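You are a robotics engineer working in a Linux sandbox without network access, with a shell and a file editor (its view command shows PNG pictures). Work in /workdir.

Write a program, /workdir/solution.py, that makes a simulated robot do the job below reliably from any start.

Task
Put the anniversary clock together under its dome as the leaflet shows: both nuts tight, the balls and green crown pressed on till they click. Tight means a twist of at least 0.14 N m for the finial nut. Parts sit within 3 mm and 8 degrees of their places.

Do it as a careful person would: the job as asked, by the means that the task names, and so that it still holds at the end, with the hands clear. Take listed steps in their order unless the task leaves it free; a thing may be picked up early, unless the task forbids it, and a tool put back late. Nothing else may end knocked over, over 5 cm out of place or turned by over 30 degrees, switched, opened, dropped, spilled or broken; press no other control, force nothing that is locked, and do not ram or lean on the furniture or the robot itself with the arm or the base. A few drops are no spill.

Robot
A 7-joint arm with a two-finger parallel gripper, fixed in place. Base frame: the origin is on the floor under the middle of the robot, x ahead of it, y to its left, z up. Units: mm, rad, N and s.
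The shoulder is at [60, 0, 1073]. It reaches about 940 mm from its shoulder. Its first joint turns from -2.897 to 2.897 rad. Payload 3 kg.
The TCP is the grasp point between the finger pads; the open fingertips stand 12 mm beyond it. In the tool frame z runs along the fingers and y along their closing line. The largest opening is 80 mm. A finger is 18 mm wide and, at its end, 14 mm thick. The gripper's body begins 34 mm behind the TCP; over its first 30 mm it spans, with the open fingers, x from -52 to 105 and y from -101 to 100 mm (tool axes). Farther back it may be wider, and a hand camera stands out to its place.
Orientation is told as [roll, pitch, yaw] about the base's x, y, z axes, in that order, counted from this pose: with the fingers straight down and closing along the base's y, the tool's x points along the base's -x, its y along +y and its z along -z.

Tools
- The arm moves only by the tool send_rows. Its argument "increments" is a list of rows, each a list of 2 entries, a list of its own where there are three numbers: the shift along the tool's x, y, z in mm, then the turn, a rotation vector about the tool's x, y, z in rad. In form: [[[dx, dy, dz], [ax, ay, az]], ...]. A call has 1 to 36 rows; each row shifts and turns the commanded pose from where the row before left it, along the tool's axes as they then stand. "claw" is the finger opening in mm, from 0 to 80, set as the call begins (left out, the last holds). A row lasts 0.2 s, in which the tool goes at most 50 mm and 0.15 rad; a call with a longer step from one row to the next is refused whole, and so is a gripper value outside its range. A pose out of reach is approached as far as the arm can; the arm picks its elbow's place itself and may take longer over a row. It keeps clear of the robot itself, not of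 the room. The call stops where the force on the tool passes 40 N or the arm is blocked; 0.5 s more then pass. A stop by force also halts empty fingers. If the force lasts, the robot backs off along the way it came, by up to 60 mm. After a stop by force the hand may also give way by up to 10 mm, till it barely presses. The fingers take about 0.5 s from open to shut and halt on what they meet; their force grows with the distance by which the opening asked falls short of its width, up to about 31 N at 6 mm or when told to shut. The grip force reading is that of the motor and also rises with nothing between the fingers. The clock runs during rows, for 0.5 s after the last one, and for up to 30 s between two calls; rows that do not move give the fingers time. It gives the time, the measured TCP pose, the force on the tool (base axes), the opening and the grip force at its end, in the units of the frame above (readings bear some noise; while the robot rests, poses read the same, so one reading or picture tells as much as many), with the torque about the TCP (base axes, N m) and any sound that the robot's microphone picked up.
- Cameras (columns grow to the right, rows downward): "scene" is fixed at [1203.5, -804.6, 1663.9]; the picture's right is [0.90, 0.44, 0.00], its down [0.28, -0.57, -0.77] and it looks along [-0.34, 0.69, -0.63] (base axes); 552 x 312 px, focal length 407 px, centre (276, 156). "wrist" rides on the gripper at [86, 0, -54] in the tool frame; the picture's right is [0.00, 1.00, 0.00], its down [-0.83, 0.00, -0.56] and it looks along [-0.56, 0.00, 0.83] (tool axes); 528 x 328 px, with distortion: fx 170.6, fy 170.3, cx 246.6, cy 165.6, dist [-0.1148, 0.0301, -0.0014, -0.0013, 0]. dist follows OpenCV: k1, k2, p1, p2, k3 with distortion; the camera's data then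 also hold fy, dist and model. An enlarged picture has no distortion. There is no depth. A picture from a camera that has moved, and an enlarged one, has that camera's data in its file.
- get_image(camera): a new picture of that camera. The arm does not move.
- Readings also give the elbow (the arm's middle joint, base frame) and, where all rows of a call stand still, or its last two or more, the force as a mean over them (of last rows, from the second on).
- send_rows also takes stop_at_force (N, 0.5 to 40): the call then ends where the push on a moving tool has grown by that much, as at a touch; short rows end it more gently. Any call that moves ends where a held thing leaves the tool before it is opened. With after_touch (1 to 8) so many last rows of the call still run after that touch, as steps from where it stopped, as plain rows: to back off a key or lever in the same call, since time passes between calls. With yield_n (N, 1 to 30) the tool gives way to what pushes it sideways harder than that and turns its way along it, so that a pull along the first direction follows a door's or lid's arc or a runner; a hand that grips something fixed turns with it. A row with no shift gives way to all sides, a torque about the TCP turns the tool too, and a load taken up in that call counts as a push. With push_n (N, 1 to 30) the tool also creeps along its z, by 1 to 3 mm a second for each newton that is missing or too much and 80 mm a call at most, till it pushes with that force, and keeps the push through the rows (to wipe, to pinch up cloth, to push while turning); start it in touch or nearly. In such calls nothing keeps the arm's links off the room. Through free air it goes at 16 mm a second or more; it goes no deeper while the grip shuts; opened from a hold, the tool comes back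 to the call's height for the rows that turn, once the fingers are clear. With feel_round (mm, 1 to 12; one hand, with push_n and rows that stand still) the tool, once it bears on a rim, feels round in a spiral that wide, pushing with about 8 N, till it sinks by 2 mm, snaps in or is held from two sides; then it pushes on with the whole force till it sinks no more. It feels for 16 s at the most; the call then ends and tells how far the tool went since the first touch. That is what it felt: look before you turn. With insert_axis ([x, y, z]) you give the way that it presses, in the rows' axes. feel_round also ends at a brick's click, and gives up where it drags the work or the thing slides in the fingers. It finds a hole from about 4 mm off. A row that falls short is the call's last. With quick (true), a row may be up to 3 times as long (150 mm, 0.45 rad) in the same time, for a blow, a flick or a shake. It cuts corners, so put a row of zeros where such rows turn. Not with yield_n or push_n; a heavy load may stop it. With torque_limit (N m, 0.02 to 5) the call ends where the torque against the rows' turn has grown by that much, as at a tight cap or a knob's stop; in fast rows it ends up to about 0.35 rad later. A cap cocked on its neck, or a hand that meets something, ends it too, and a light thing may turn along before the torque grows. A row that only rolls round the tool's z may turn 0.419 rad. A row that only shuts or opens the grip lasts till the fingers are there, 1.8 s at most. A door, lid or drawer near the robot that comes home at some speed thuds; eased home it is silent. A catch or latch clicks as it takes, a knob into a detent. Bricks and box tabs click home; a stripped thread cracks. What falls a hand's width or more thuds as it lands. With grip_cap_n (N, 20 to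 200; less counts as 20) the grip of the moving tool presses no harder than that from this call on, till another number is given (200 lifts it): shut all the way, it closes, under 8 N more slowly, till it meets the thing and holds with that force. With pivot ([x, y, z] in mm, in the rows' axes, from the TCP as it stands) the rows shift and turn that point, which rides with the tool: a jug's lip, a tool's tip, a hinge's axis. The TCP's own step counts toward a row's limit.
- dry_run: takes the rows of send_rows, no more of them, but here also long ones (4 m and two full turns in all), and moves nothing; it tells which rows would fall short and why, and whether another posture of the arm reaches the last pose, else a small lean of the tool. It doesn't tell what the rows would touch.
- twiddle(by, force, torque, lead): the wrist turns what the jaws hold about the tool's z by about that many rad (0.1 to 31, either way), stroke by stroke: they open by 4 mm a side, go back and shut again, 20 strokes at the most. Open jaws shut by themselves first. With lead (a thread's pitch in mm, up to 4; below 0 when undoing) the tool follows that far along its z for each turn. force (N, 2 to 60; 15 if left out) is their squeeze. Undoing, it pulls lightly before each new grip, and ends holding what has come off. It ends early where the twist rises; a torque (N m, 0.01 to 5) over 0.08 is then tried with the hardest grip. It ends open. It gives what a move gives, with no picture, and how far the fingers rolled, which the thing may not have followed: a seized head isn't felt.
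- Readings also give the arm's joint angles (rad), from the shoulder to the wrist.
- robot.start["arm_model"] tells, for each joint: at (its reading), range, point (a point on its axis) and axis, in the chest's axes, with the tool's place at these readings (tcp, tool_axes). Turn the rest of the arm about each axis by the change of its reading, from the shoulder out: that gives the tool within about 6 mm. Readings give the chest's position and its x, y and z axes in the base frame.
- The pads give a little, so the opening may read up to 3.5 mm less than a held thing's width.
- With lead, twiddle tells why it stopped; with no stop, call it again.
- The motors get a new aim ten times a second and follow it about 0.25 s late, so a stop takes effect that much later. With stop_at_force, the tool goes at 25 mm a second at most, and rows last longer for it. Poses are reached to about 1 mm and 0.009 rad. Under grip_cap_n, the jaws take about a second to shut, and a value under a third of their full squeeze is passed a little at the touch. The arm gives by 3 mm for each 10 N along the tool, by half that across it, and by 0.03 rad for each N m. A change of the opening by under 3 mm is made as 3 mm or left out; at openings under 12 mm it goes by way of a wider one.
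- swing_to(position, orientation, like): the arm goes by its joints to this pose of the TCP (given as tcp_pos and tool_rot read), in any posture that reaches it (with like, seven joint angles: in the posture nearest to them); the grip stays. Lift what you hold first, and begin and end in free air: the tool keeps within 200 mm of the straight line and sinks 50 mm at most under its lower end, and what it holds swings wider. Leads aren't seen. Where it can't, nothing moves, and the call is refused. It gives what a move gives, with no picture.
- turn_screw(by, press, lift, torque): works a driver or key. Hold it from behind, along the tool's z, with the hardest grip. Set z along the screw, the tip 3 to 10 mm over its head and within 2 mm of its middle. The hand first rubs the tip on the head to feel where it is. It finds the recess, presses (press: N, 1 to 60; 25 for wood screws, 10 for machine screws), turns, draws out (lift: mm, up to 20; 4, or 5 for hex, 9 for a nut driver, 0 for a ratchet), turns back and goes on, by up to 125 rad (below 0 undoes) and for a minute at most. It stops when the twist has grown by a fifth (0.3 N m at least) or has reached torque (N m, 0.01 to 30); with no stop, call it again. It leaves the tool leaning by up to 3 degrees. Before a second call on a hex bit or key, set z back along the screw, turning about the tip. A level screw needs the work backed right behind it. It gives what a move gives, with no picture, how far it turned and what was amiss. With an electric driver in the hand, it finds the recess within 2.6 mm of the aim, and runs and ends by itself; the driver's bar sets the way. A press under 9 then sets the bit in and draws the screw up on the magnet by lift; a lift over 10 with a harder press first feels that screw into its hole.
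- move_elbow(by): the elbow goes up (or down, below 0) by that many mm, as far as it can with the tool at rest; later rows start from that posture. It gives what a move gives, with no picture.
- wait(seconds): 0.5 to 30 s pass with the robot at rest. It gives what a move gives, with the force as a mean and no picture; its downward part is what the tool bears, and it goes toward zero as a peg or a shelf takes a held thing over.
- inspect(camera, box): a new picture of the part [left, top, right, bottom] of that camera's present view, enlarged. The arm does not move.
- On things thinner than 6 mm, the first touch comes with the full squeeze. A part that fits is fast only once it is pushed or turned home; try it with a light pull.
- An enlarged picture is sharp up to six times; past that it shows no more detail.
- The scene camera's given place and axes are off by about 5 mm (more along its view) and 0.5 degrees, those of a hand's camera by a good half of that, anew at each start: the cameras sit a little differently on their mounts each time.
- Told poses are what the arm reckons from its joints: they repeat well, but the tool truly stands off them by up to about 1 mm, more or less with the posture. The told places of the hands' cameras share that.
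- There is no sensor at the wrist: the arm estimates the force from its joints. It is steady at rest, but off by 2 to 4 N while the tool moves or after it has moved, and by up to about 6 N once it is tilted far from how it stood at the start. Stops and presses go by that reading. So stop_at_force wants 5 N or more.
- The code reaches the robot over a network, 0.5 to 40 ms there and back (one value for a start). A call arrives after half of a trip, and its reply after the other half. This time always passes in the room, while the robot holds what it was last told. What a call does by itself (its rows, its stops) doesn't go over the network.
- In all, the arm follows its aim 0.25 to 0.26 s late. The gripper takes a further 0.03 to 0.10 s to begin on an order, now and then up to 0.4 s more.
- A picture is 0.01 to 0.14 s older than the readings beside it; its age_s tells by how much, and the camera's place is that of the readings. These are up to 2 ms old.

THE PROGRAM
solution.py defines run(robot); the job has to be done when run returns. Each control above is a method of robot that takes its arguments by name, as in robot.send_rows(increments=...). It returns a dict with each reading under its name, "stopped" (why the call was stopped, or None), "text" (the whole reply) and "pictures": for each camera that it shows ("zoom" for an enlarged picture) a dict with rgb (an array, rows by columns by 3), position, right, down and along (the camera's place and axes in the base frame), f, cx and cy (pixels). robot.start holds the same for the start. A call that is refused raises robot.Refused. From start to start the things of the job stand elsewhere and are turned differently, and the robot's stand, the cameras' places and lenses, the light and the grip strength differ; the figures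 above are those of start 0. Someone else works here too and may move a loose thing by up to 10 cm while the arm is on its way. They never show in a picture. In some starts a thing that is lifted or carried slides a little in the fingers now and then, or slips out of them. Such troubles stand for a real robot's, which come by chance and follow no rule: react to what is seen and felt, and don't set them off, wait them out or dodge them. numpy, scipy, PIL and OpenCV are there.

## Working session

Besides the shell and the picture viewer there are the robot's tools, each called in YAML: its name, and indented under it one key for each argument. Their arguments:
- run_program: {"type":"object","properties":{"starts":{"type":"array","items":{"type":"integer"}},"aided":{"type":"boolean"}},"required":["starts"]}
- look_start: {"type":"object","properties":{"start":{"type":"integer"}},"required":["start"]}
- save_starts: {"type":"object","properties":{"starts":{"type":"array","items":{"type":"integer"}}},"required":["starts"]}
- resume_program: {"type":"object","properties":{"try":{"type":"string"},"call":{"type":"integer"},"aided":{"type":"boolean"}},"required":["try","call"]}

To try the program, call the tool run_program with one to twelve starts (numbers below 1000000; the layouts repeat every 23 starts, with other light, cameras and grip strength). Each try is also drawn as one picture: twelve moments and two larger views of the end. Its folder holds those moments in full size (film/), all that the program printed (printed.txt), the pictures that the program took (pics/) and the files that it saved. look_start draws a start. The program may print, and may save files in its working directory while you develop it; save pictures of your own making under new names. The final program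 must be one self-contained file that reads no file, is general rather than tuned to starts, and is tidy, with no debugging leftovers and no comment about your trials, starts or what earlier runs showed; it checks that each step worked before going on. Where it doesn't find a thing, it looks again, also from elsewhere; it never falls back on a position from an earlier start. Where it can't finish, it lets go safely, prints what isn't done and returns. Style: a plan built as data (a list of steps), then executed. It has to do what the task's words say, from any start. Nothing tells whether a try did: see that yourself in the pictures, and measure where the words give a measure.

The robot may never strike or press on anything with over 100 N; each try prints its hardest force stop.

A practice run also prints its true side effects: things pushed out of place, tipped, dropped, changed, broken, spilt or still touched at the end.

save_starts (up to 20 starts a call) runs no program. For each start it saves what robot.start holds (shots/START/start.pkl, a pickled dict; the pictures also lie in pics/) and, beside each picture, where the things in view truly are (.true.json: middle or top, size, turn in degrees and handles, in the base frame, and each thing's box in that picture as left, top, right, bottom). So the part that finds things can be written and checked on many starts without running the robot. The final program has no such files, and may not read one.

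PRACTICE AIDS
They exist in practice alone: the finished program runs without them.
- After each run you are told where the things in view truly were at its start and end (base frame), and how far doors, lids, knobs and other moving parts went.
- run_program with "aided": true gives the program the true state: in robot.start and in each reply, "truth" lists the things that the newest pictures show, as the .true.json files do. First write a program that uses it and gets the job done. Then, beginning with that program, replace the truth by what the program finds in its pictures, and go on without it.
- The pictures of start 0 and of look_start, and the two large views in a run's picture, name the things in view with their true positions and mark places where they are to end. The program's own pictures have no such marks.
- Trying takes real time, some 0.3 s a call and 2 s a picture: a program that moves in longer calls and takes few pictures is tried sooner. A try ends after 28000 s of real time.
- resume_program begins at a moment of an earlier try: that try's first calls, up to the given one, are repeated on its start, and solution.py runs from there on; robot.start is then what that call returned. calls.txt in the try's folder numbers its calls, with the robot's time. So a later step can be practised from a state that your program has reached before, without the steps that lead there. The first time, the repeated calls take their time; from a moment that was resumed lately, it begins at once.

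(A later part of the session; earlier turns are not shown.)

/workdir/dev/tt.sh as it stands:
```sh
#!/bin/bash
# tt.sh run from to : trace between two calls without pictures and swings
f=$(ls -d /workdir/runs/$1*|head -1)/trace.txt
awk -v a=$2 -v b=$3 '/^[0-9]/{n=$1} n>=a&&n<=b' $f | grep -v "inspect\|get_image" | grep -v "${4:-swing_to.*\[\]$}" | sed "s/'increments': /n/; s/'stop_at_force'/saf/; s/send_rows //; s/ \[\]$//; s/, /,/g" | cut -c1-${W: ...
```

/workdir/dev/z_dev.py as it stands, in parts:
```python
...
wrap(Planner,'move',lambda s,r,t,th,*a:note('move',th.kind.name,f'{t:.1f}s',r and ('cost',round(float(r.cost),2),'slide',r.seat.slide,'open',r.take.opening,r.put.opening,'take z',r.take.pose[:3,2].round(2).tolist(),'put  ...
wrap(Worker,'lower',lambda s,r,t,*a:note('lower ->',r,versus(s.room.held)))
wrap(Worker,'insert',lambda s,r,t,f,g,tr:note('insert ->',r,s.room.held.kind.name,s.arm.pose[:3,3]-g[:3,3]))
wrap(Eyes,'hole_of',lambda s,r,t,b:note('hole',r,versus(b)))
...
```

run_program:
  starts: [2,15,3,13,18,10]
  aided: true

```text
start 2: the program ran to its end; ended at 724 s after 608 calls; force stops 0; side effects: none; picture: runs/038_start2/film.png
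truly, at the start (base frame, mm): clock base middle [642.0, 225.0, 801.0], turned -50.0 degrees; pendulum middle [540.0, 51.0, 769.0], turned 175.0 degrees; pillar foot middle [406.0, 385.0, 746.0], turned -61.0 degrees; clock pillar middle [467.0, 414.0, 771.0], turned -80.0 degrees; pillar foot middle [587.0, 421.0, 746.0], turned 67.0 degrees; clock pillar middle [346.0, 235.0, 782.0], turned -72.0 degrees; clock platform middle [424.0, 134.0, 747.0], turned 96.0 degrees; clock movement middle [752.0, 313.0, 781.0], turned -49.0 degrees; glass dome middle [859.0, 107.0, 860.0], turned -106.0 degrees; pendulum ball middle [569.0, 474.0, 749.0], turned -126.0 degrees; pendulum ball middle [449.0, 541.0, 749.0], turned 79.0 degrees; pendulum ball middle [187.0, 367.0, 750.0], turned 106.0 degrees; pendulum ball middle [378.0, 522.0, 749.0], turned -117.0 degrees; finial nut middle [758.0, -80.0, 749.0], turned -110.0 degrees; finial nut middle [764.0, 15.0, 749.0], turned 43.0 degrees; clock crown middle [545.0, 369.0, 748.0], turned 91.0 degrees
truly, at the end (base frame, mm): clock base middle [642.0, 225.0, 801.0], turned -50.0 degrees; pendulum middle [643.0, 225.0, 804.0], turned -87.0 degrees; pillar foot middle [406.0, 385.0, 746.0], turned -61.0 degrees; clock pillar middle [467.0, 414.0, 771.0], turned -80.0 degrees; pillar foot middle [587.0, 421.0, 746.0], turned 67.0 degrees; clock pillar middle [346.0, 235.0, 782.0], turned -72.0 degrees; clock platform middle [424.0, 134.0, 747.0], turned 96.0 degrees; clock movement middle [752.0, 313.0, 781.0], turned -49.0 degrees; glass dome middle [859.0, 107.0, 860.0], turned -106.0 degrees; pendulum ball middle [641.0, 251.0, 789.0], turned 113.0 degrees; pendulum ball middle [669.0, 226.0, 789.0], turned -174.0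 degrees; finial nut middle [758.0, -80.0, 749.0], turned -110.0 degrees; finial nut middle [764.0, 15.0, 749.0], turned 43.0 degrees; clock crown middle [545.0, 369.0, 748.0], turned 91.0 degrees; clock parts board middle [341.0, 291.0, 749.0], turned -40.0 degrees
[329] trouble (press ball 4 onto the pendulum): the ball is not on the clock
[430] trouble (press ball 4 onto the pendulum): the pendulum is not where it was
[474] trouble (press ball 4 onto the pendulum): the pendulum is not where it was
[528] trouble (press ball 4 onto the pendulum): the ball is not on the clock
[581] trouble (press ball 4 onto the pendulum): there is no view of the ball
[589] trouble (press ball 4 onto the pendulum): there is no view of the ball
[597] trouble (press ball 4 onto the pendulum): there is no view of the ball
[605] trouble (press ball 4 onto the pendulum): there is no view of the ball
[608] not done: press ball 4 onto the pendulum; square the pendulum; put foot 1 on its rod; put foot 2 on its rod; put pillar 1 on its rod; put pillar 2 on its rod; lay the platform on the pillars; screw nut 1 tight; screw nut 2 tight; stand the movement on the platform; press the crown onto the movement; set the dome over the clock; stand clear
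calls 608 pics 283 real 664s cpu 95s mem 466

start 15: the program ran to its end; ended at 1080 s after 1424 calls; force stops 0; side effects: none; picture: runs/038_start15/film.png
truly, at the start (base frame, mm): clock base middle [540.0, 250.0, 801.0], turned -90.0 degrees; pendulum middle [353.0, 567.0, 769.0], turned -179.0 degrees; pillar foot middle [558.0, 674.0, 746.0], turned -18.0 degrees; clock pillar middle [552.0, 557.0, 771.0], turned -96.0 degrees; pillar foot middle [477.0, 736.0, 746.0], turned 92.0 degrees; clock pillar middle [549.0, 360.0, 771.0], turned -97.0 degrees; clock platform middle [659.0, 101.0, 747.0], turned -85.0 degrees; clock movement middle [474.0, -53.0, 781.0], turned -27.0 degrees; glass dome middle [534.0, -198.0, 860.0], turned -46.0 degrees; pendulum ball middle [424.0, 701.0, 749.0], turned -138.0 degrees; pendulum ball middle [552.0, 471.0, 749.0], turned -107.0 degrees; pendulum ball middle [565.0, 602.0, 749.0], turned 146.0 degrees; pendulum ball middle [495.0, 430.0, 760.0], turned 33.0 degrees; finial nut middle [392.0, 226.0, 749.0], turned -36.0 degrees; finial nut middle [354.0, 128.0, 749.0], turned 8.0 degrees; clock crown middle [611.0, 556.0, 748.0], turned 86.0 degrees
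truly, at the end (base frame, mm): clock base middle [539.0, 250.0, 801.0], turned -90.0 degrees; pendulum middle [540.0, 250.0, 804.0], turned -90.0 degrees; pillar foot middle [558.0, 674.0, 746.0], turned -18.0 degrees; clock pillar middle [552.0, 557.0, 771.0], turned -96.0 degrees; pillar foot middle [477.0, 736.0, 746.0], turned 92.0 degrees; clock pillar middle [549.0, 360.0, 771.0], turned -97.0 degrees; clock platform middle [659.0, 101.0, 747.0], turned -85.0 degrees; clock movement middle [474.0, -53.0, 781.0], turned -27.0 degrees; glass dome middle [534.0, -198.0, 860.0], turned -46.0 degrees; pendulum ball middle [587.0, 243.0, 780.0], turned -148.0 degrees; pendulum ball middle [539.0, 276.0, 789.0], turned -3.0 degrees; pendulum ball middle [539.0, 224.0, 789.0], turned 10.0 degrees; finial nut middle [392.0, 226.0, 749.0], turned -36.0 degrees; finial nut middle [354.0, 128.0, 749.0], turned 8.0 degrees; clock crown middle [611.0, 556.0, 748.0], turned 86.0 degrees; clock parts board middle [464.0, 517.0, 749.0], turned -92.0 degrees
[151] trouble (press ball 1 onto the pendulum): the ball is not on the clock
[429] trouble (press ball 2 onto the pendulum): the ball did not go on
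[575] trouble (press ball 4 onto the pendulum): the ball is not where it was
[703] trouble (press ball 4 onto the pendulum): the ball can't be found
[832] trouble (press ball 4 onto the pendulum): the ball can't be found
[903] trouble (press ball 4 onto the pendulum): the ball is not where it was
[1033] trouble (press ball 4 onto the pendulum): the ball can't be found
[1162] trouble (press ball 4 onto the pendulum): the ball can't be found
[1291] trouble (press ball 4 onto the pendulum): the ball can't be found
[1421] trouble (press ball 4 onto the pendulum): the ball can't be found
[1424] not done: press ball 4 onto the pendulum; square the pendulum; put foot 1 on its rod; put foot 2 on its rod; put pillar 1 on its rod; put pillar 2 on its rod; lay the platform on the pillars; screw nut 1 tight; screw nut 2 tight; stand the movement on the platform; press the crown onto the movement; set the dome over the clock; stand clear
calls 1424 pics 919 real 1048s cpu 139s mem 739

start 3: the program ran to its end; ended at 1387 s after 801 calls; force stops 0; side effects: none; picture: runs/038_start3/film.png
truly, at the start (base frame, mm): clock base middle [493.0, 502.0, 801.0], turned -47.0 degrees; pendulum middle [378.0, 645.0, 769.0], turned 44.0 degrees; pillar foot middle [354.0, 776.0, 746.0], turned -17.0 degrees; clock pillar middle [144.0, 563.0, 771.0], turned 100.0 degrees; pillar foot middle [424.0, 717.0, 746.0], turned -48.0 degrees; clock pillar middle [132.0, 699.0, 747.0], turned -138.0 degrees; clock platform middle [568.0, 172.0, 751.0], turned 63.0 degrees; clock movement middle [589.0, 398.0, 781.0], turned -37.0 degrees; glass dome middle [818.0, 240.0, 860.0], turned -120.0 degrees; pendulum ball middle [178.0, 496.0, 749.0], turned -154.0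 degrees; pendulum ball middle [352.0, 378.0, 749.0], turned 128.0 degrees; pendulum ball middle [260.0, 521.0, 760.0], turned 25.0 degrees; pendulum ball middle [181.0, 723.0, 749.0], turned -44.0 degrees; finial nut middle [347.0, 452.0, 749.0], turned 32.0 degrees; finial nut middle [690.0, 440.0, 749.0], turned -14.0 degrees; clock crown middle [566.0, 613.0, 748.0], turned -146.0 degrees
truly, at the end (base frame, mm): clock base middle [497.0, 500.0, 801.0], turned -48.0 degrees; pendulum middle [497.0, 500.0, 804.0], turned 131.0 degrees; clock pillar middle [464.0, 535.0, 814.0], turned 66.0 degrees; pillar foot middle [464.0, 535.0, 777.0], turned -141.0 degrees; clock pillar middle [529.0, 464.0, 814.0], turned -71.0 degrees; clock platform middle [496.0, 500.0, 852.0], turned 132.0 degrees; clock movement middle [496.0, 500.0, 891.0], turned -47.0 degrees; glass dome middle [495.0, 499.0, 882.0], turned -93.0 degrees; pendulum ball middle [480.0, 520.0, 789.0], turned -145.0 degrees; pendulum ball middle [477.0, 483.0, 789.0], turned -114.0 degrees; pendulum ball middle [517.0, 517.0, 789.0], turned -123.0 degrees; finial nut middle [529.0, 464.0, 865.0], turned -87.0 degrees; finial nut middle [464.0, 535.0, 865.0], turned 149.0 degrees; clock crown middle [496.0, 500.0, 940.0], turned -118.0 degrees
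calls 801 pics 301 real 1532s cpu 126s mem 454

start 13: the program ran to its end; ended at 1518 s after 861 calls; force stops 1, the hardest at 40 N; side effects: none; picture: runs/038_start13/film.png
truly, at the start (base frame, mm): clock base middle [679.0, -282.0, 801.0], turned -179.0 degrees; pendulum middle [650.0, -121.0, 769.0], turned 158.0 degrees; pillar foot middle [396.0, -146.0, 746.0], turned -128.0 degrees; clock pillar middle [555.0, -239.0, 771.0], turned -113.0 degrees; pillar foot middle [398.0, -249.0, 746.0], turned -122.0 degrees; clock pillar middle [430.0, -336.0, 771.0], turned 123.0 degrees; clock platform middle [503.0, -576.0, 761.0], turned -6.0 degrees; clock movement middle [394.0, -420.0, 781.0], turned -52.0 degrees; glass dome middle [739.0, -622.0, 860.0], turned -179.0 degrees; pendulum ball middle [374.0, -59.0, 749.0], turned 74.0 degrees; pendulum ball middle [666.0, 42.0, 749.0], turned -80.0 degrees; pendulum ball middle [684.0, 3.0, 749.0], turned 110.0 degrees; pendulum ball middle [444.0, -212.0, 749.0], turned 17.0 degrees; finial nut middle [465.0, -659.0, 749.0], turned 94.0 degrees; finial nut middle [433.0, -723.0, 749.0], turned -68.0 degrees; clock crown middle [495.0, 120.0, 748.0], turned 24.0 degrees
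truly, at the end (base frame, mm): clock base middle [678.0, -280.0, 801.0], turned 179.0 degrees; pendulum middle [678.0, -280.0, 804.0], turned -100.0 degrees; pillar foot middle [630.0, -279.0, 777.0], turned -129.0 degrees; clock pillar middle [630.0, -279.0, 814.0], turned -116.0 degrees; pillar foot middle [726.0, -280.0, 777.0], turned -22.0 degrees; clock pillar middle [727.0, -280.0, 814.0], turned 137.0 degrees; clock platform middle [678.0, -279.0, 852.0], turned -1.0 degrees; clock movement middle [678.0, -233.0, 804.0], turned 2.0 degrees; glass dome middle [681.0, -258.0, 890.0], turned 19.0 degrees; pendulum ball middle [653.0, -276.0, 789.0], turned 16.0 degrees; pendulum ball middle [704.0, -284.0, 789.0], turned 130.0 degrees; pendulum ball middle [674.0, -306.0, 789.0], turned -66.0 degrees; finial nut middle [630.0, -279.0, 865.0], turned -127.0 degrees; finial nut middle [726.0, -280.0, 865.0], turned 106.0 degrees; clock crown middle [681.0, -201.0, 767.0], turned -84.0 degrees; clock parts board middle [500.0, -40.0, 749.0], turned -90.0 degrees
[260] trouble (press ball 4 onto the pendulum): the ball is not where it was
[767] trouble (set the dome over the clock): the base is not where it was
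calls 861 pics 308 real 1684s cpu 118s mem 510

start 18: the program ran to its end; ended at 812 s after 569 calls; force stops 0; side effects: none; picture: runs/038_start18/film.png
truly, at the start (base frame, mm): clock base middle [642.0, -400.0, 801.0], turned -85.0 degrees; pendulum middle [713.0, -248.0, 769.0], turned -46.0 degrees; pillar foot middle [658.0, -160.0, 746.0], turned 157.0 degrees; clock pillar middle [399.0, -242.0, 771.0], turned 47.0 degrees; pillar foot middle [686.0, -47.0, 746.0], turned 98.0 degrees; clock pillar middle [602.0, -217.0, 747.0], turned -84.0 degrees; clock platform middle [490.0, -688.0, 751.0], turned -141.0 degrees; clock movement middle [578.0, -545.0, 781.0], turned 178.0 degrees; glass dome middle [730.0, -583.0, 860.0], turned -175.0 degrees; pendulum ball middle [543.0, -128.0, 760.0], turned 57.0 degrees; pendulum ball middle [385.0, -331.0, 749.0], turned 171.0 degrees; pendulum ball middle [608.0, -57.0, 749.0], turned -127.0 degrees; pendulum ball middle [744.0, -85.0, 749.0], turned -80.0 degrees; finial nut middle [390.0, -731.0, 749.0], turned -51.0 degrees; finial nut middle [494.0, -546.0, 749.0], turned 71.0 degrees; clock crown middle [554.0, 55.0, 748.0], turned 64.0 degrees
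truly, at the end (base frame, mm): clock base middle [642.0, -400.0, 801.0], turned -85.0 degrees; pendulum middle [642.0, -400.0, 804.0], turned 26.0 degrees; pillar foot middle [659.0, -161.0, 746.0], turned 155.0 degrees; clock pillar middle [399.0, -242.0, 771.0], turned 47.0 degrees; pillar foot middle [686.0, -47.0, 746.0], turned 98.0 degrees; clock pillar middle [602.0, -217.0, 747.0], turned -84.0 degrees; clock platform middle [490.0, -688.0, 751.0], turned -141.0 degrees; clock movement middle [578.0, -545.0, 781.0], turned 178.0 degrees; glass dome middle [730.0, -583.0, 860.0], turned -175.0 degrees; pendulum ball middle [665.0, -389.0, 789.0], turned 85.0 degrees; pendulum ball middle [630.0, -377.0, 789.0], turned -29.0 degrees; pendulum ball middle [597.0, -400.0, 780.0], turned 60.0 degrees; pendulum ball middle [653.0, -424.0, 789.0], turned 21.0 degrees; finial nut middle [390.0, -731.0, 749.0], turned -51.0 degrees; finial nut middle [686.0, 103.0, 749.0], turned 93.0 degrees; clock crown middle [554.0, 55.0, 748.0], turned 64.0 degrees
[178] trouble (press ball 2 onto the pendulum): the ball slipped out of the fingers
[221] trouble (press ball 2 onto the pendulum): the arm was stopped on its way (the held thing left the tool; the commanded pose is now the measured one)
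[383] trouble (press ball 3 onto the pendulum): the ball is not on the clock
[509] trouble (press ball 4 onto the pendulum): there is no view of the ball
[517] trouble (press ball 4 onto the pendulum): there is no view of the ball
[525] trouble (press ball 4 onto the pendulum): there is no view of the ball
[533] trouble (press ball 4 onto the pendulum): there is no view of the ball
[541] trouble (press ball 4 onto the pendulum): there is no view of the ball
[549] trouble (press ball 4 onto the pendulum): there is no view of the ball
[557] trouble (press ball 4 onto the pendulum): there is no view of the ball
[565] trouble (press ball 4 onto the pendulum): there is no view of the ball
[569] not done: press ball 4 onto the pendulum; square the pendulum; put foot 1 on its rod; put foot 2 on its rod; put pillar 1 on its rod; put pillar 2 on its rod; lay the platform on the pillars; screw nut 1 tight; screw nut 2 tight; stand the movement on the platform; press the crown onto the movement; set the dome over the clock; stand clear
calls 569 pics 211 real 672s cpu 112s mem 452

start 10: the program ran to its end; ended at 1309 s after 749 calls; force stops 0; side effects: none; picture: runs/038_start10/film.png
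truly, at the start (base frame, mm): clock base middle [480.0, 524.0, 801.0], turned -132.0 degrees; pendulum middle [260.0, 817.0, 769.0], turned 55.0 degrees; pillar foot middle [399.0, 623.0, 746.0], turned -178.0 degrees; clock pillar middle [300.0, 441.0, 771.0], turned 124.0 degrees; pillar foot middle [470.0, 700.0, 746.0], turned 95.0 degrees; clock pillar middle [47.0, 647.0, 771.0], turned -131.0 degrees; clock platform middle [596.0, 249.0, 751.0], turned 142.0 degrees; clock movement middle [411.0, 780.0, 781.0], turned 36.0 degrees; glass dome middle [799.0, 373.0, 860.0], turned 26.0 degrees; pendulum ball middle [17.0, 725.0, 749.0], turned -75.0 degrees; pendulum ball middle [95.0, 624.0, 749.0], turned -96.0 degrees; pendulum ball middle [285.0, 490.0, 749.0], turned 114.0 degrees; pendulum ball middle [164.0, 764.0, 760.0], turned -128.0 degrees; finial nut middle [468.0, 322.0, 749.0], turned -69.0 degrees; finial nut middle [392.0, 347.0, 749.0], turned 53.0 degrees; clock crown middle [333.0, 653.0, 748.0], turned -135.0 degrees
truly, at the end (base frame, mm): clock base middle [480.0, 522.0, 801.0], turned -132.0 degrees; pendulum middle [480.0, 523.0, 804.0], turned 135.0 degrees; pillar foot middle [512.0, 558.0, 777.0], turned -178.0 degrees; clock pillar middle [511.0, 558.0, 814.0], turned 115.0 degrees; clock pillar middle [448.0, 487.0, 814.0], turned -174.0 degrees; clock platform middle [480.0, 523.0, 852.0], turned -133.0 degrees; clock movement middle [480.0, 522.0, 891.0], turned 48.0 degrees; glass dome middle [482.0, 522.0, 882.0], turned 46.0 degrees; pendulum ball middle [461.0, 541.0, 789.0], turned 174.0 degrees; pendulum ball middle [498.0, 504.0, 789.0], turned -113.0 degrees; finial nut middle [448.0, 487.0, 865.0], turned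 149.0 degrees; finial nut middle [512.0, 558.0, 865.0], turned -51.0 degrees; clock crown middle [479.0, 523.0, 940.0], turned 135.0 degrees; platform rest middle [571.0, 345.0, 749.0], turned -67.0 degrees
[334] trouble (put foot 1 on its rod): the fingers did not get hold of the foot
[343] trouble (put foot 1 on its rod): the foot is not where it was
calls 749 pics 255 real 1358s cpu 128s mem 442
```

```bash
cd /workdir; for r in 2 15 18 3 10 13; do echo == $r; grep "insert ->\|lower ->" runs/038_start$r/trace.txt | sed 's/   # //; s/, /,/g' | cut -c1-75 | paste -sd' ' | sed 's/lower ->/\nL/g; s/insert ->/I/g' | grep " I " | cut -c1-130 | head -19; done
```

```text
== 2
L 0.7 ERR [0.2,0.7,-1.3] tilt 0/1 yaw 40/-139.0 I True pendulum [0.03,0.38,2.4] 
L 0.55 ERR [-1.2,0.0,-0.5] tilt 0/0 yaw -19/60.0 I True ball [-0.03,-0.51,0.65] 
L 7.07 ERR [-1.2,-1.1,-0.2] tilt 1/3 yaw -20/-147.0 I True ball [-0.5,-0.3,-0.33] 
L 0.92 ERR [-0.5,-0.2,0.2] tilt 0/1 yaw -20/-137.0 I True ball [-0.49,-0.36,1.92] 
L 9.74 ERR [0.3,-0.8,-0.1] tilt 0/52 yaw 159/-95.0 I True ball [-4.46,-6.48,3.04] 
L 7.98 ERR [0.2,0.9,-0.7] tilt 0/83 yaw -150/36.0 I True ball [-6.99,1.44,0.88]
== 15
L 0.07 ERR [-0.7,0.4,-1.3] tilt 0/0 yaw -0/180.0 I True pendulum [-0.21,-0.33,0.07] 
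L 9.74 ERR [0.3,0.6,0.5] tilt 0/158 yaw 90/-48.0 I True ball [7.54,-0.72,1.24] 
L 0.58 ERR [-1.5,0.7,-0.1] tilt 0/1 yaw 28/-79.0 I True ball [-0.58,-0.31,1.48] 
L 8.88 ERR [-0.6,0.2,0.1] tilt 1/81 yaw -61/87.0 I False ball [2.04,4.95,5.68] 
L 0.85 ERR [0.5,0.7,0.3] tilt 0/1 yaw 162/-84.0 I True ball [0.23,0.09,1.35] 
L 1.0 ERR [-2.1,0.6,-0.2] tilt 0/3 yaw -90/-58.0 I True ball [-0.34,-0.02,1.8]
== 18
L 0.5 ERR [-0.6,0.6,-2.0] tilt 0/0 yaw 5/-85.0 I True pendulum [-0.73,0.18,2.2] 
L 0.44 ERR [-0.5,1.0,-1.8] tilt 0/0 yaw -11/-91.0 I True ball [-0.2,0.46,1.14] 
L 1.36 ERR [-1.5,0.2,-0.8] tilt 1/1 yaw 49/-144.0 I True ball [-0.46,0.27,1.56] 
L 9.86 ERR [0.3,-0.1,-0.0] tilt 0/155 yaw -116/20.0 I True ball [-6.6,-3.91,0.86] 
L -0.43 ERR [0.2,0.7,-3.5] tilt 0/0 yaw 26/83.0 I True ball [0.08,-0.39,-0.33]
== 3
L 0.44 ERR [0.1,0.3,-0.8] tilt 0/0 yaw 42/42.0 I True pendulum [-0.2,0.18,1.54] 
L 1.1 ERR [0.8,0.8,-0.4] tilt 0/0 yaw -3/125.0 I True ball [0.16,-0.05,1.8] 
L 0.12 ERR [0.3,0.2,-1.8] tilt 1/1 yaw 145/-9.0 I True ball [-0.2,-0.22,0.72] 
L 1.44 ERR [-0.6,-0.7,-0.4] tilt 0/0 yaw -78/-122.0 I True ball [-0.46,-0.09,1.64] 
L 0.55 ERR [0.6,-0.1,-1.5] tilt 1/1 yaw -138/-113.0 I True ball [0.31,0.03,1.15] 
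L -1.0 ERR [0.4,0.8,-2.1] tilt 0/1 yaw -93/-141.0 I True foot [-0.35,-0.26,-1.0] 
L -1.13 ERR [-0.1,-0.2,-1.7] tilt 0/0 yaw -107/-127.0 I True foot [-0.16,0.27,-1.13] 
L 0.6 ERR [0.2,0.6,-1.4] tilt 0/1 yaw -33/68.0 I True pillar [-0.73,-0.07,1.5] 
L 0.26 ERR [0.1,-0.2,0.7] tilt 0/180 yaw -93/-71.0 I True pillar [-0.41,0.63,0.36] 
L 0.13 ERR [0.4,0.1,-0.2] tilt 0/0 yaw 132/132.0 I True platform [-0.48,-0.01,0.43] 
L 1.44 ERR [0.5,0.3,0.6] tilt 0/0 yaw -33/149.0 I True nut [-0.37,0.42,1.44] 
L 4.12 ERR [-0.2,0.6,0.5] tilt 0/1 yaw 102/-78.0 I True nut [1.12,-3.31,0.72] 
L 7.14 ERR [0.3,0.0,-0.6] tilt 0/0 yaw -48/-48.0 I True movement [-2.47,-1.68,0.94] 
L 2.52 ERR [0.1,0.4,1.4] tilt 0/0 yaw 27/-119.0 I True crown [-0.26,-0.11,2.62] 
L 1.13 ERR [-0.5,-0.2,0.8] tilt 0/0 yaw 27/-92.0 I True dome [-1.83,-1.96,1.33]
== 10
L 0.46 ERR [-0.3,0.6,-0.3] tilt 0/1 yaw 48/48.0 I True pendulum [-0.45,-0.55,0.46] 
L -0.09 ERR [-0.1,0.3,-0.8] tilt 0/0 yaw -57/-152.0 I True ball [0.32,0.39,0.61] 
L 0.97 ERR [0.4,-0.1,-0.3] tilt 1/1 yaw -40/-115.0 I True ball [0.14,-0.64,1.47] 
L -0.16 ERR [0.1,-0.4,-0.2] tilt 0/0 yaw 63/176.0 I True ball [-0.17,-0.1,0.94] 
L 0.92 ERR [1.6,-0.4,0.1] tilt 0/1 yaw 17/-111.0 I True ball [-0.33,-0.16,1.32] 
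L -0.08 ERR [0.7,0.4,-0.2] tilt 0/0 yaw -12/179.0 I True foot [0.04,0.03,1.22] 
L -2.8 ERR [0.0,-0.3,-0.5] tilt 0/0 yaw 93/-170.0 I True foot [-0.6,0.07,-2.8] 
L 0.08 ERR [0.5,-0.4,-0.3] tilt 0/0 yaw -42/-173.0 I True pillar [0.8,-0.04,0.88] 
L 0.45 ERR [0.8,0.1,-0.0] tilt 0/1 yaw -12/113.0 I True pillar [0.57,0.35,1.35] 
L -0.03 ERR [0.7,0.3,-0.2] tilt 0/0 yaw -132/-132.0 I True platform [0.15,0.21,0.07] 
L 0.19 ERR [1.1,-0.1,0.2] tilt 0/0 yaw -12/168.0 I True nut [0.37,0.03,0.79] 
L -0.19 ERR [-0.1,0.5,-0.3] tilt 0/0 yaw 138/-42.0 I True nut [0.57,0.31,-0.19] 
L 1.27 ERR [1.0,0.5,1.3] tilt 0/1 yaw 48/48.0 I True movement [0.35,-0.04,1.37] 
L 1.98 ERR [0.6,0.4,2.1] tilt 0/1 yaw -42/135.0 I True crown [0.17,0.3,1.98] 
L 0.18 ERR [0.7,0.8,-6.6] tilt 0/1 yaw 18/43.0 I True dome [1.69,-0.32,2.08]
== 13
L 0.39 ERR [0.3,0.2,-0.2] tilt 0/0 yaw 91/-179.0 I True pendulum [0.23,-0.75,1.39] 
L 0.35 ERR [0.7,-0.5,0.4] tilt 0/1 yaw -59/51.0 I True ball [-0.01,0.23,1.25] 
L -0.2 ERR [0.4,0.0,-1.2] tilt 1/1 yaw 17/-62.0 I True ball [0.17,0.03,0.4] 
L -0.08 ERR [-0.1,-0.2,-1.4] tilt 0/1 yaw -74/-57.0 I True ball [-0.23,-0.2,-0.08] 
L -0.24 ERR [0.3,0.3,-1.2] tilt 0/1 yaw 89/167.0 I True ball [-0.29,-0.79,-0.24] 
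L -1.98 ERR [-0.3,0.2,-0.4] tilt 0/0 yaw 1/-126.0 I True foot [0.02,0.46,-1.98] 
L -3.19 ERR [-0.1,0.3,-1.7] tilt 0/1 yaw 92/-20.0 I True foot [-0.0,-0.28,-3.19] 
L 0.24 ERR [0.2,1.0,-0.2] tilt 0/1 yaw 1/-114.0 I True pillar [0.4,-0.03,0.44] 
L -0.29 ERR [0.4,0.8,-0.7] tilt 0/0 yaw 17/139.0 I True pillar [0.43,-0.38,-0.29] 
L 0.53 ERR [0.3,-0.3,0.3] tilt 0/0 yaw -179/1.0 I True platform [0.36,-0.57,0.53] 
L 0.57 ERR [0.6,0.7,0.9] tilt 0/0 yaw 61/-117.0 I True nut [0.26,-0.16,0.57] 
L 0.18 ERR [0.2,-0.7,0.5] tilt 0/0 yaw -91/111.0 I True nut [0.32,-0.01,0.18] 
L -0.5 ERR [0.3,0.8,-0.1] tilt 0/0 yaw -1/-1.0 I True movement [-0.15,-0.05,-0.5] 
L 1.58 ERR [-0.0,0.0,1.8] tilt 0/1 yaw -91/91.0 I True crown [-0.11,-0.08,1.78] 
L 10.59 ERR [-1.7,-9.0,-2.7] tilt 0/4 yaw 119/-60.0 I False dome [-1.1,-0.74,10.59] 
L 10.39 ERR [-1.6,-8.0,-2.9] tilt 0/4 yaw 119/-60.0 I False dome [0.6,0.06,10.39] 
L 15.94 ERR [-1.6,-9.2,2.7] tilt 0/4 yaw 119/-60.0 I False dome [-0.29,-0.69,15.94] 
L 11.01 ERR [-2.6,-12.4,-3.3] tilt 0/6 yaw 117/-62.0 I False dome [-1.05,-0.74,11.01] 
L 12.06 ERR [-1.8,-5.5,0.8] tilt 0/3 yaw -166/15.0 I False dome [1.82,0.37,12.06] 
```

```bash
cd /workdir && W=330 dev/tt.sh 038_start2 300 329 | cut -c1-330; echo; W=300 dev/tt.sh 038_start13 690 770 | grep -v "update [dflnprb][^a]\|move" | cut -c1-300
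```

```text
   # update pendulum 2 True [0.58,0.64] [642.86,225.41,774.08] ERR [-0.2,0.4,-1.0] tilt 0/0 yaw 121/-61.0
   # update movement 2 True [0.86,0.78] [752.39,314.02,740.1] ERR [0.0,0.7,0.2] tilt 0/0 yaw -49/-49.0
   # update pendulum 2 True [0.55,0.68] [642.92,225.5,774.15] ERR [-0.1,0.5,-1.0] tilt 0/0 yaw 120/-61.0
   # update movement 2 True [0.82,0.76] [752.35,313.88,740.11] ERR [-0.0,0.6,0.2] tilt 0/0 yaw -49/-49.0
   # height_over TROUBLE the ball is not on the clock
   # PRINT trouble (press ball 4 onto the pendulum): the ball is not on the clock
   # STATE 329

690 {n2,'claw': 31.0} -> 1200.6 [497.8,122.6,845.4] [-0.002,-0.002,0.278] F[-0.6,-0.6,-0.9] w31.0
   # update crown 1 True [0.8] [480.59,114.56,749.86] ERR [-0.3,0.8,-0.0] tilt 97/97 yaw -156/24.0
693 {n3} -> 1207.0 [492.4,119.8,779.2] [0.002,-0.122,-2.721] F[-0.9,-1.2,-1.9] w31.0
694 {n7,saf: 8.0} -> 1209.0 [489.8,118.2,754.3] [0.002,-0.122,-2.721] F[-0.3,-1.4,-1.9] w31.0
695 {n2,'claw': 0.0} -> 1210.1 [489.3,118.3,754.1] [0.002,-0.122,-2.721] F[0.3,-1.1,-1.5] w16.0
696 {n5} -> 1211.7 [489.0,118.5,803.6] [0.002,-0.122,-2.721] F[-1.3,-1.3,-2.7] w16.0
   # held crown [0.72] in tool [-8.2,-0.14,5.59] [1.0,0.0,-0.01] ERR [-0.1,0.4,-0.3] tilt 96/97 yaw -159/11.0
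   # held crown [0.75] in tool [-7.71,-0.1,5.53] [1.0,0.0,-0.04] ERR [-0.3,1.0,1.4] tilt 1/0 yaw -90/91.0
   # update base 1 True [0.62] [678.12,-278.88,740.82] ERR [0.1,0.1,0.3] tilt 0/0 yaw -1/179.0
703 {n4,saf: 8.0} -> 1220.4 [678.3,-273.6,944.2] [0.115,1.541,1.674] F[-1.5,-1.9,2.7] w16.0
704 {n1,saf: 8.0} -> 1221.2 [678.4,-273.6,944.3] [0.117,1.539,1.676] F[-1.6,-2.0,2.6] w16.0
705 {n12,saf: 6.0} -> 1224.1 [678.2,-273.5,936.6] [0.12,1.539,1.679] F[0.1,-2.6,2.4] w16.0
706 {n3,saf: 8.0} -> 1225.3 [678.4,-273.7,933.9] [0.097,1.543,1.655] F[0.9,-4.3,6.2] w16.0 ['heard: snap']
707 {n1} -> 1226.0 [678.0,-273.7,934.1] [0.047,1.536,1.605] F[2.1,-3.4,3.0] w16.0
   # lower -> 1.58 ERR [-0.0,0.0,1.8] tilt 0/1 yaw -91/91.0
   # insert -> True crown [-0.11,-0.08,1.78]
708 {n2,'claw': 31.0} -> 1227.2 [678.0,-273.6,934.1] [0.049,1.536,1.607] F[-0.6,-2.2,2.7] w31.1
709 {n6} -> 1228.9 [678.8,-203.1,937.2] [0.049,1.536,1.607] F[-0.5,-2.8,2.4] w31.1
   # height crown 0.0 ERR [0.1,0.1,0.0] tilt 0/0 yaw -91/91.0
   # ===== set the dome over the clock
   # STATE 710
   # update base 2 True [0.7,0.72] [677.81,-278.21,740.58] ERR [-0.2,0.8,0.1] tilt 0/0 yaw -1/179.0
722 {n2,'claw': 37.0} -> 1248.6 [697.1,-496.5,1056.2] [0.0,-0.3,-1.265] F[-0.9,-1.1,-0.2] w37.1
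725 {n3} -> 1251.8 [724.3,-606.6,990.6] [0.003,-0.784,-0.787] F[-1.4,-0.9,0.9] w37.1
726 {n7,saf: 8.0} -> 1253.7 [736.9,-619.2,972.0] [0.003,-0.784,-0.787] F[0.4,-0.6,1.0] w37.1
727 {n2,'claw': 0.0} -> 1254.9 [736.9,-619.2,972.2] [0.002,-0.785,-0.785] F[1.0,-0.3,1.2] w23.6
728 {n5} -> 1256.4 [737.6,-618.8,1022.5] [0.003,-0.782,-0.787] F[0.6,0.0,-4.3] w23.6
   # held dome [0.56] in tool [160.12,-0.69,168.02] [-0.7,0.0,-0.72] ERR [-0.6,-0.3,-0.1] tilt 1/0 yaw -0/-179.0
733 swing_to {} -> 1265.2 [608.0,-249.2,1225.1] [0.009,-0.77,1.29] F[-0.3,-1.9,-6.5] w23.6 ['heard: thud']
   # held dome [0.44] in tool [138.71,-0.18,194.31] [-0.59,0.0,-0.81] ERR [0.3,0.1,-2.2] tilt 8/8 yaw 119/-61.0
   # update base 1 True [0.44] [677.81,-278.21,740.58] ERR [-0.2,0.8,0.1] tilt 0/0 yaw -1/179.0
737 {n7,saf: 8.0} -> 1269.1 [677.6,-279.6,1200.9] [0.002,-0.63,1.298] F[0.5,-1.6,-5.5] w23.6
738 {n1,saf: 8.0} -> 1269.9 [677.0,-280.6,1199.5] [0.004,-0.632,1.297] F[0.5,-1.0,-6.6] w23.6
739 {n12,saf: 6.0} -> 1272.8 [677.1,-280.7,1191.9] [0.002,-0.63,1.298] F[-0.6,-1.1,-5.8] w23.6
740 {n36,saf: 8.0} -> 1280.6 [677.0,-280.2,1013.4] [0.005,-0.627,1.297] F[0.3,0.4,-5.4] w23.6
741 {n9,saf: 8.0} -> 1282.1 [676.4,-280.5,1011.9] [0.005,-0.625,1.297] F[0.4,-0.9,-3.7] w23.6 ["stopped in row 5: the force on the tool changed by as much as was asked; the commanded pose now lies on the row's line,as far along as the tool got"]
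   # lower -> 10.59 ERR [-1.7,-9.0,-2.7] tilt 0/4 yaw 119/-60.0
   # insert -> False dome [-1.1,-0.74,10.59]
742 {n28} -> 1288.3 [677.5,-279.9,1230.2] [0.002,-0.628,1.299] F[0.8,-1.7,-5.7] w23.6
   # held dome [0.24] in tool [138.71,-0.18,194.31] [-0.59,0.0,-0.81] ERR [-2.0,-9.1,-2.2] tilt 0/4 yaw 119/-60.0
   # update base 1 True [0.24] [677.81,-278.21,740.58] ERR [-0.2,0.8,0.1] tilt 0/0 yaw -1/179.0
745 {n4,saf: 8.0} -> 1290.5 [677.4,-279.4,1198.8] [0.002,-0.628,1.299] F[0.4,-1.8,-5.0] w23.6
746 {n1,saf: 8.0} -> 1291.2 [677.3,-280.2,1200.5] [0.002,-0.628,1.299] F[-0.4,-2.1,-5.3] w23.6
747 {n12,saf: 6.0} -> 1294.2 [678.1,-279.7,1191.9] [0.002,-0.628,1.299] F[0.4,-2.2,-4.9] w23.6
748 {n36,saf: 8.0} -> 1302.0 [678.7,-280.0,1014.0] [0.002,-0.628,1.299] F[-0.7,-1.4,-6.2] w23.6
749 {n9,saf: 8.0} -> 1303.6 [678.1,-279.7,1011.7] [0.002,-0.628,1.299] F[-0.7,-1.1,-4.7] w23.6 ["stopped in row 6: the force on the tool changed by as much as was asked; the commanded pose now lies on the row's line,as far along as the tool got"]
   # lower -> 10.39 ERR [-1.6,-8.0,-2.9] tilt 0/4 yaw 119/-60.0
   # insert -> False dome [0.6,0.06,10.39]
750 {n28} -> 1309.8 [677.0,-281.1,1232.4] [-0.005,-0.625,1.302] F[0.0,-1.6,-6.0] w23.6
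   # held dome [0.28] in tool [120.65,0.81,200.24] [-0.52,-0.0,-0.85] ERR [0.1,-0.9,3.3] tilt 5/4 yaw 119/-60.0
   # update base 1 True [0.28] [677.81,-278.21,740.58] ERR [-0.2,0.8,0.1] tilt 0/0 yaw -1/179.0
753 {n5,saf: 8.0} -> 1312.2 [678.9,-279.6,1196.9] [-0.01,-0.541,1.299] F[-1.2,-2.4,-6.2] w23.6
754 {n2,saf: 8.0} -> 1313.1 [678.9,-277.4,1195.3] [-0.011,-0.543,1.298] F[-0.6,-1.3,-7.0] w23.6
755 {n12,saf: 6.0} -> 1316.1 [678.5,-278.4,1186.5] [-0.011,-0.543,1.298] F[0.5,-1.8,-6.9] w23.6
756 {n36,saf: 8.0} -> 1324.2 [678.8,-279.6,1012.3] [-0.009,-0.544,1.298] F[-0.1,-1.2,-4.1] w23.6 ["stopped in row 36: the force on the tool changed by as much as was asked; the commanded pose now lies on the row's line,as far along as the tool got"]
   # lower -> 15.94 ERR [-1.6,-9.2,2.7] tilt 0/4 yaw 119/-60.0
   # insert -> False dome [-0.29,-0.69,15.94]
757 {n27} -> 1330.2 [678.9,-280.9,1226.8] [-0.009,-0.546,1.298] F[-0.6,-0.7,-7.5] w23.6
   # held dome [0.4] in tool [105.14,0.15,216.25] [-0.44,-0.0,-0.9] ERR [2.0,0.9,-2.7] tilt 6/4 yaw 119/-60.0
   # update base 1 True [0.27] [682.05,-284.84,740.54] ERR [4.1,-5.8,0.0] tilt 0/0 yaw -3/179.0
760 {n5,saf: 8.0} -> 1332.3 [680.0,-286.5,1201.8] [-0.003,-0.452,1.265] F[0.1,-0.5,-6.3] w23.6
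761 {n1,saf: 8.0} -> 1333.0 [680.1,-284.7,1202.2] [-0.003,-0.452,1.265] F[0.0,-0.9,-6.5] w23.6
762 {n12,saf: 6.0} -> 1336.0 [681.3,-283.9,1193.6] [-0.003,-0.452,1.265] F[-0.3,-0.8,-5.9] w23.6
763 {n36,saf: 8.0} -> 1343.7 [679.6,-285.6,1015.8] [0.002,-0.454,1.264] F[-0.6,-0.1,-6.0] w23.6
764 {n9,saf: 8.0} -> 1345.5 [679.4,-285.7,1014.0] [0.0,-0.454,1.264] F[-0.6,-0.8,-4.2] w23.6 ["stopped in row 6: the force on the tool changed by as much as was asked; the commanded pose now lies on the row's line,as far along as the tool got"]
   # lower -> 11.01 ERR [-2.6,-12.4,-3.3] tilt 0/6 yaw 117/-62.0
   # insert -> False dome [-1.05,-0.74,11.01]
765 {n28} -> 1351.6 [680.4,-283.4,1232.4] [-0.004,-0.452,1.265] F[-0.9,-1.0,-6.8] w23.6
   # held dome [0.15] in tool [105.14,0.15,216.25] [-0.44,-0.0,-0.9] ERR [-2.2,-10.7,-3.6] tilt 0/5 yaw 117/-62.0
   # update base 1 False [0.14] [682.05,-284.84,740.54] ERR [4.1,-5.8,0.0] tilt 0/0 yaw -3/179.0
   # PRINT trouble (set the dome over the clock): the base is not where it was
   # STATE 767
```

```bash
cd /workdir && W=300 dev/tt.sh 038_start13 710 736 xxx | grep -v "update [flnprb][^a]" | cut -c1-250; grep -h "dome" runs/03[48]*/trace.txt | grep "move dome\|held dome\|lower ->.*" | grep -v "0.0s" | cut -c1-200 | head -30
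```

```text
   # height crown 0.0 ERR [0.1,0.1,0.0] tilt 0/0 yaw -91/91.0
   # PRINT done: press the crown onto the movement
   # end press the crown onto the movement True 40s real 3s cpu
   # ===== set the dome over the clock
   # STATE 710
711 swing_to {} -> 1230.2 [621.6,-183.9,937.4] [0.042,1.536,1.602] F[0.4,-0.6,3.0] w31.1
712 swing_to {} -> 1232.0 [552.7,-235.3,960.4] [-0.205,0.798,0.651] F[0.8,-2.7,-0.8] w31.1
713 swing_to {} -> 1233.8 [576.3,-265.5,1068.4] [0.003,-0.005,0.094] F[0.1,-0.4,-2.1] w31.1
714 swing_to {} -> 1234.8 [615.9,-285.8,1069.4] [0.002,-0.004,0.096] F[-0.8,-0.5,-2.0] w31.1
716 swing_to {} -> 1239.0 [735.3,-304.2,1069.3] [-0.002,-0.002,2.716] F[-1.1,-0.8,-1.0] w31.1
   # update base 2 True [0.7,0.72] [677.81,-278.21,740.58] ERR [-0.2,0.8,0.1] tilt 0/0 yaw -1/179.0
718 swing_to {} -> 1244.5 [611.4,-591.6,1055.9] [0.002,-0.3,-0.221] F[-0.1,-0.8,-1.0] w31.1
720 swing_to {} -> 1247.2 [697.0,-496.6,1055.6] [0.0,-0.3,-1.265] F[-0.7,-1.5,-0.3] w31.1
   # update dome 2 True [0.75,0.73] [738.59,-620.56,740.34] ERR [-0.4,1.4,0.5] tilt 0/0 yaw 0/-179.0
   # move dome 0.1s ('cost',1.19,'slide',0,'open',37,37,'take z',[0.5,-0.5,-0.71],'put z',[0.19,0.68,-0.71],'in tool',[162.6,-0.0,166.1])
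722 {n2,'claw': 37.0} -> 1248.6 [697.1,-496.5,1056.2] [0.0,-0.3,-1.265] F[-0.9,-1.1,-0.2] w37.1
723 swing_to {} -> 1250.5 [701.3,-584.5,1022.2] [0.0,-0.78,-0.784] F[-1.0,0.0,0.6] w37.1
   # update dome 1 True [0.69] [738.9,-620.87,740.12] ERR [-0.1,1.1,0.3] tilt 0/0 yaw 0/-179.0
725 {n3} -> 1251.8 [724.3,-606.6,990.6] [0.003,-0.784,-0.787] F[-1.4,-0.9,0.9] w37.1
726 {n7,saf: 8.0} -> 1253.7 [736.9,-619.2,972.0] [0.003,-0.784,-0.787] F[0.4,-0.6,1.0] w37.1
727 {n2,'claw': 0.0} -> 1254.9 [736.9,-619.2,972.2] [0.002,-0.785,-0.785] F[1.0,-0.3,1.2] w23.6
728 {n5} -> 1256.4 [737.6,-618.8,1022.5] [0.003,-0.782,-0.787] F[0.6,0.0,-4.3] w23.6
   # held dome [0.56] in tool [160.12,-0.69,168.02] [-0.7,0.0,-0.72] ERR [-0.6,-0.3,-0.1] tilt 1/0 yaw -0/-179.0
   # move dome 0.0s ('cost',0.63,'slide',0,'open',23,37,'take z',[0.5,-0.5,-0.71],'put z',[0.19,0.67,-0.72],'in tool',[160.1,-0.7,168.0])
730 swing_to {} -> 1258.6 [680.0,-567.2,1064.2] [-0.023,-0.782,-0.768] F[-0.4,0.4,-4.3] w23.6
731 swing_to {} -> 1260.4 [575.2,-469.9,1075.3] [0.002,-0.784,-0.787] F[-0.5,-0.4,-4.3] w23.6
732 swing_to {} -> 1262.7 [592.5,-421.3,1097.2] [-0.016,-0.332,0.014] F[0.2,-1.1,-6.4] w23.6
733 swing_to {} -> 1265.2 [608.0,-249.2,1225.1] [0.009,-0.77,1.29] F[-0.3,-1.9,-6.5] w23.6 ['heard: thud']
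734 swing_to {} -> 1266.8 [677.9,-280.7,1224.5] [0.01,-0.77,1.288] F[0.6,-1.9,-6.1] w23.6
   # held dome [0.44] in tool [138.71,-0.18,194.31] [-0.59,0.0,-0.81] ERR [0.3,0.1,-2.2] tilt 8/8 yaw 119/-61.0
   # update base 1 True [0.44] [677.81,-278.21,740.58] ERR [-0.2,0.8,0.1] tilt 0/0 yaw -1/179.0
   # move dome 0.1s ('cost', 0.04, 'slide', 0, 'open', 37, 37, 'take z', [0.0, 0.0, -1.0], 'put z', [0.0, 0.0, -1.0], 'in tool', [0.0, 0.0, 233.5])
   # move dome 0.1s ('cost', 0.04, 'slide', 0, 'open', 37, 37, 'take z', [0.0, 0.0, -1.0], 'put z', [0.0, 0.0, -1.0], 'in tool', [0.0, 0.0, 233.5])
   # held dome [0.76] in tool [0.41, -0.4, 232.88] [-0.0, 0.0, -1.0] ERR [0.9, -0.2, -0.3] tilt 0/0 yaw -0/63.0
   # held dome [0.68] in tool [2.19, -0.31, 232.58] [-0.01, 0.0, -1.0] ERR [0.9, 0.5, 0.1] tilt 1/0 yaw 40/104.0
   # move dome 0.1s ('cost', 0.09, 'slide', 0, 'open', 37, 37, 'take z', [0.0, 0.0, -1.0], 'put z', [0.0, 0.0, -1.0], 'in tool', [0.0, 0.0, 233.5])
   # held dome [0.77] in tool [0.76, 0.63, 233.75] [-0.0, -0.0, -1.0] ERR [-0.7, 1.2, 0.7] tilt 0/0 yaw -0/115.0
   # held dome [0.7] in tool [-3.24, 1.1, 233.56] [0.02, -0.0, -1.0] ERR [-0.6, 1.0, 0.8] tilt 1/0 yaw 45/161.0
   # move dome 0.1s ('cost', 0.31, 'slide', 0, 'open', 37, 37, 'take z', [0.22, 0.13, -0.97], 'put z', [0.17, 0.19, -0.97], 'in tool', [-59.5, 0.0, 225.7])
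   # held dome [0.54] in tool [-58.71, -0.63, 219.71] [0.27, 0.0, -0.96] ERR [0.4, -0.1, 5.0] tilt 0/0 yaw 0/25.0
   # held dome [0.52] in tool [-66.02, -0.82, 229.11] [0.29, 0.0, -0.96] ERR [-0.7, -0.6, -6.5] tilt 1/1 yaw 18/43.0
   # move dome 0.1s ('cost', 1.19, 'slide', 0, 'open', 37, 37, 'take z', [0.5, -0.5, -0.71], 'put z', [0.19, 0.68, -0.71], 'in tool', [162.6, -0.0, 166.1])
   # held dome [0.56] in tool [160.12, -0.69, 168.02] [-0.7, 0.0, -0.72] ERR [-0.6, -0.3, -0.1] tilt 1/0 yaw -0/-179.0
   # held dome [0.44] in tool [138.71, -0.18, 194.31] [-0.59, 0.0, -0.81] ERR [0.3, 0.1, -2.2] tilt 8/8 yaw 119/-61.0
   # held dome [0.24] in tool [138.71, -0.18, 194.31] [-0.59, 0.0, -0.81] ERR [-2.0, -9.1, -2.2] tilt 0/4 yaw 119/-60.0
   # held dome [0.28] in tool [120.65, 0.81, 200.24] [-0.52, -0.0, -0.85] ERR [0.1, -0.9, 3.3] tilt 5/4 yaw 119/-60.0
   # held dome [0.4] in tool [105.14, 0.15, 216.25] [-0.44, -0.0, -0.9] ERR [2.0, 0.9, -2.7] tilt 6/4 yaw 119/-60.0
   # held dome [0.15] in tool [105.14, 0.15, 216.25] [-0.44, -0.0, -0.9] ERR [-2.2, -10.7, -3.6] tilt 0/5 yaw 117/-62.0
   # move dome 0.1s ('cost', 0.09, 'slide', 0, 'open', 37, 37, 'take z', [0.0, 0.0, -1.0], 'put z', [0.0, 0.0, -1.0], 'in tool', [0.0, 0.0, 233.5])
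   # held dome [0.68] in tool [1.98, -0.25, 233.25] [-0.0, 0.0, -1.0] ERR [-0.7, -0.3, 0.8] tilt 0/0 yaw -120/60.0
   # held dome [0.62] in tool [-2.05, 1.21, 233.34] [0.02, -0.01, -1.0] ERR [-0.7, 1.3, 0.7] tilt 1/0 yaw -166/13.0
   # held dome [0.48] in tool [-13.31, -0.08, 235.5] [0.06, 0.0, -1.0] ERR [2.5, 0.2, -1.8] tilt 3/2 yaw -166/15.0
   # held dome [0.42] in tool [-23.43, -0.04, 230.6] [0.1, 0.0, -1.0] ERR [1.1, 0.2, 2.0] tilt 2/2 yaw -166/16.0
   # held dome [0.47] in tool [-45.79, -0.44, 239.61] [0.2, 0.0, -0.98] ERR [5.3, 4.2, -9.0] tilt 6/3 yaw -166/17.0
   # move dome 0.1s ('cost', 0.3, 'slide', 0, 'open', 37, 37, 'take z', [0.25, 0.07, -0.97], 'put z', [0.19, 0.17, -0.97], 'in tool', [-59.5, 0.0, 225.7])
   # held dome [0.76] in tool [-61.07, 0.31, 227.7] [0.26, -0.0, -0.97] ERR [-0.3, -0.7, -4.3] tilt 0/0 yaw -0/-120.0
   # held dome [0.61] in tool [-53.64, -0.09, 225.11] [0.23, 0.0, -0.97] ERR [1.5, 0.9, 0.7] tilt 1/0 yaw 27/-92.0
```

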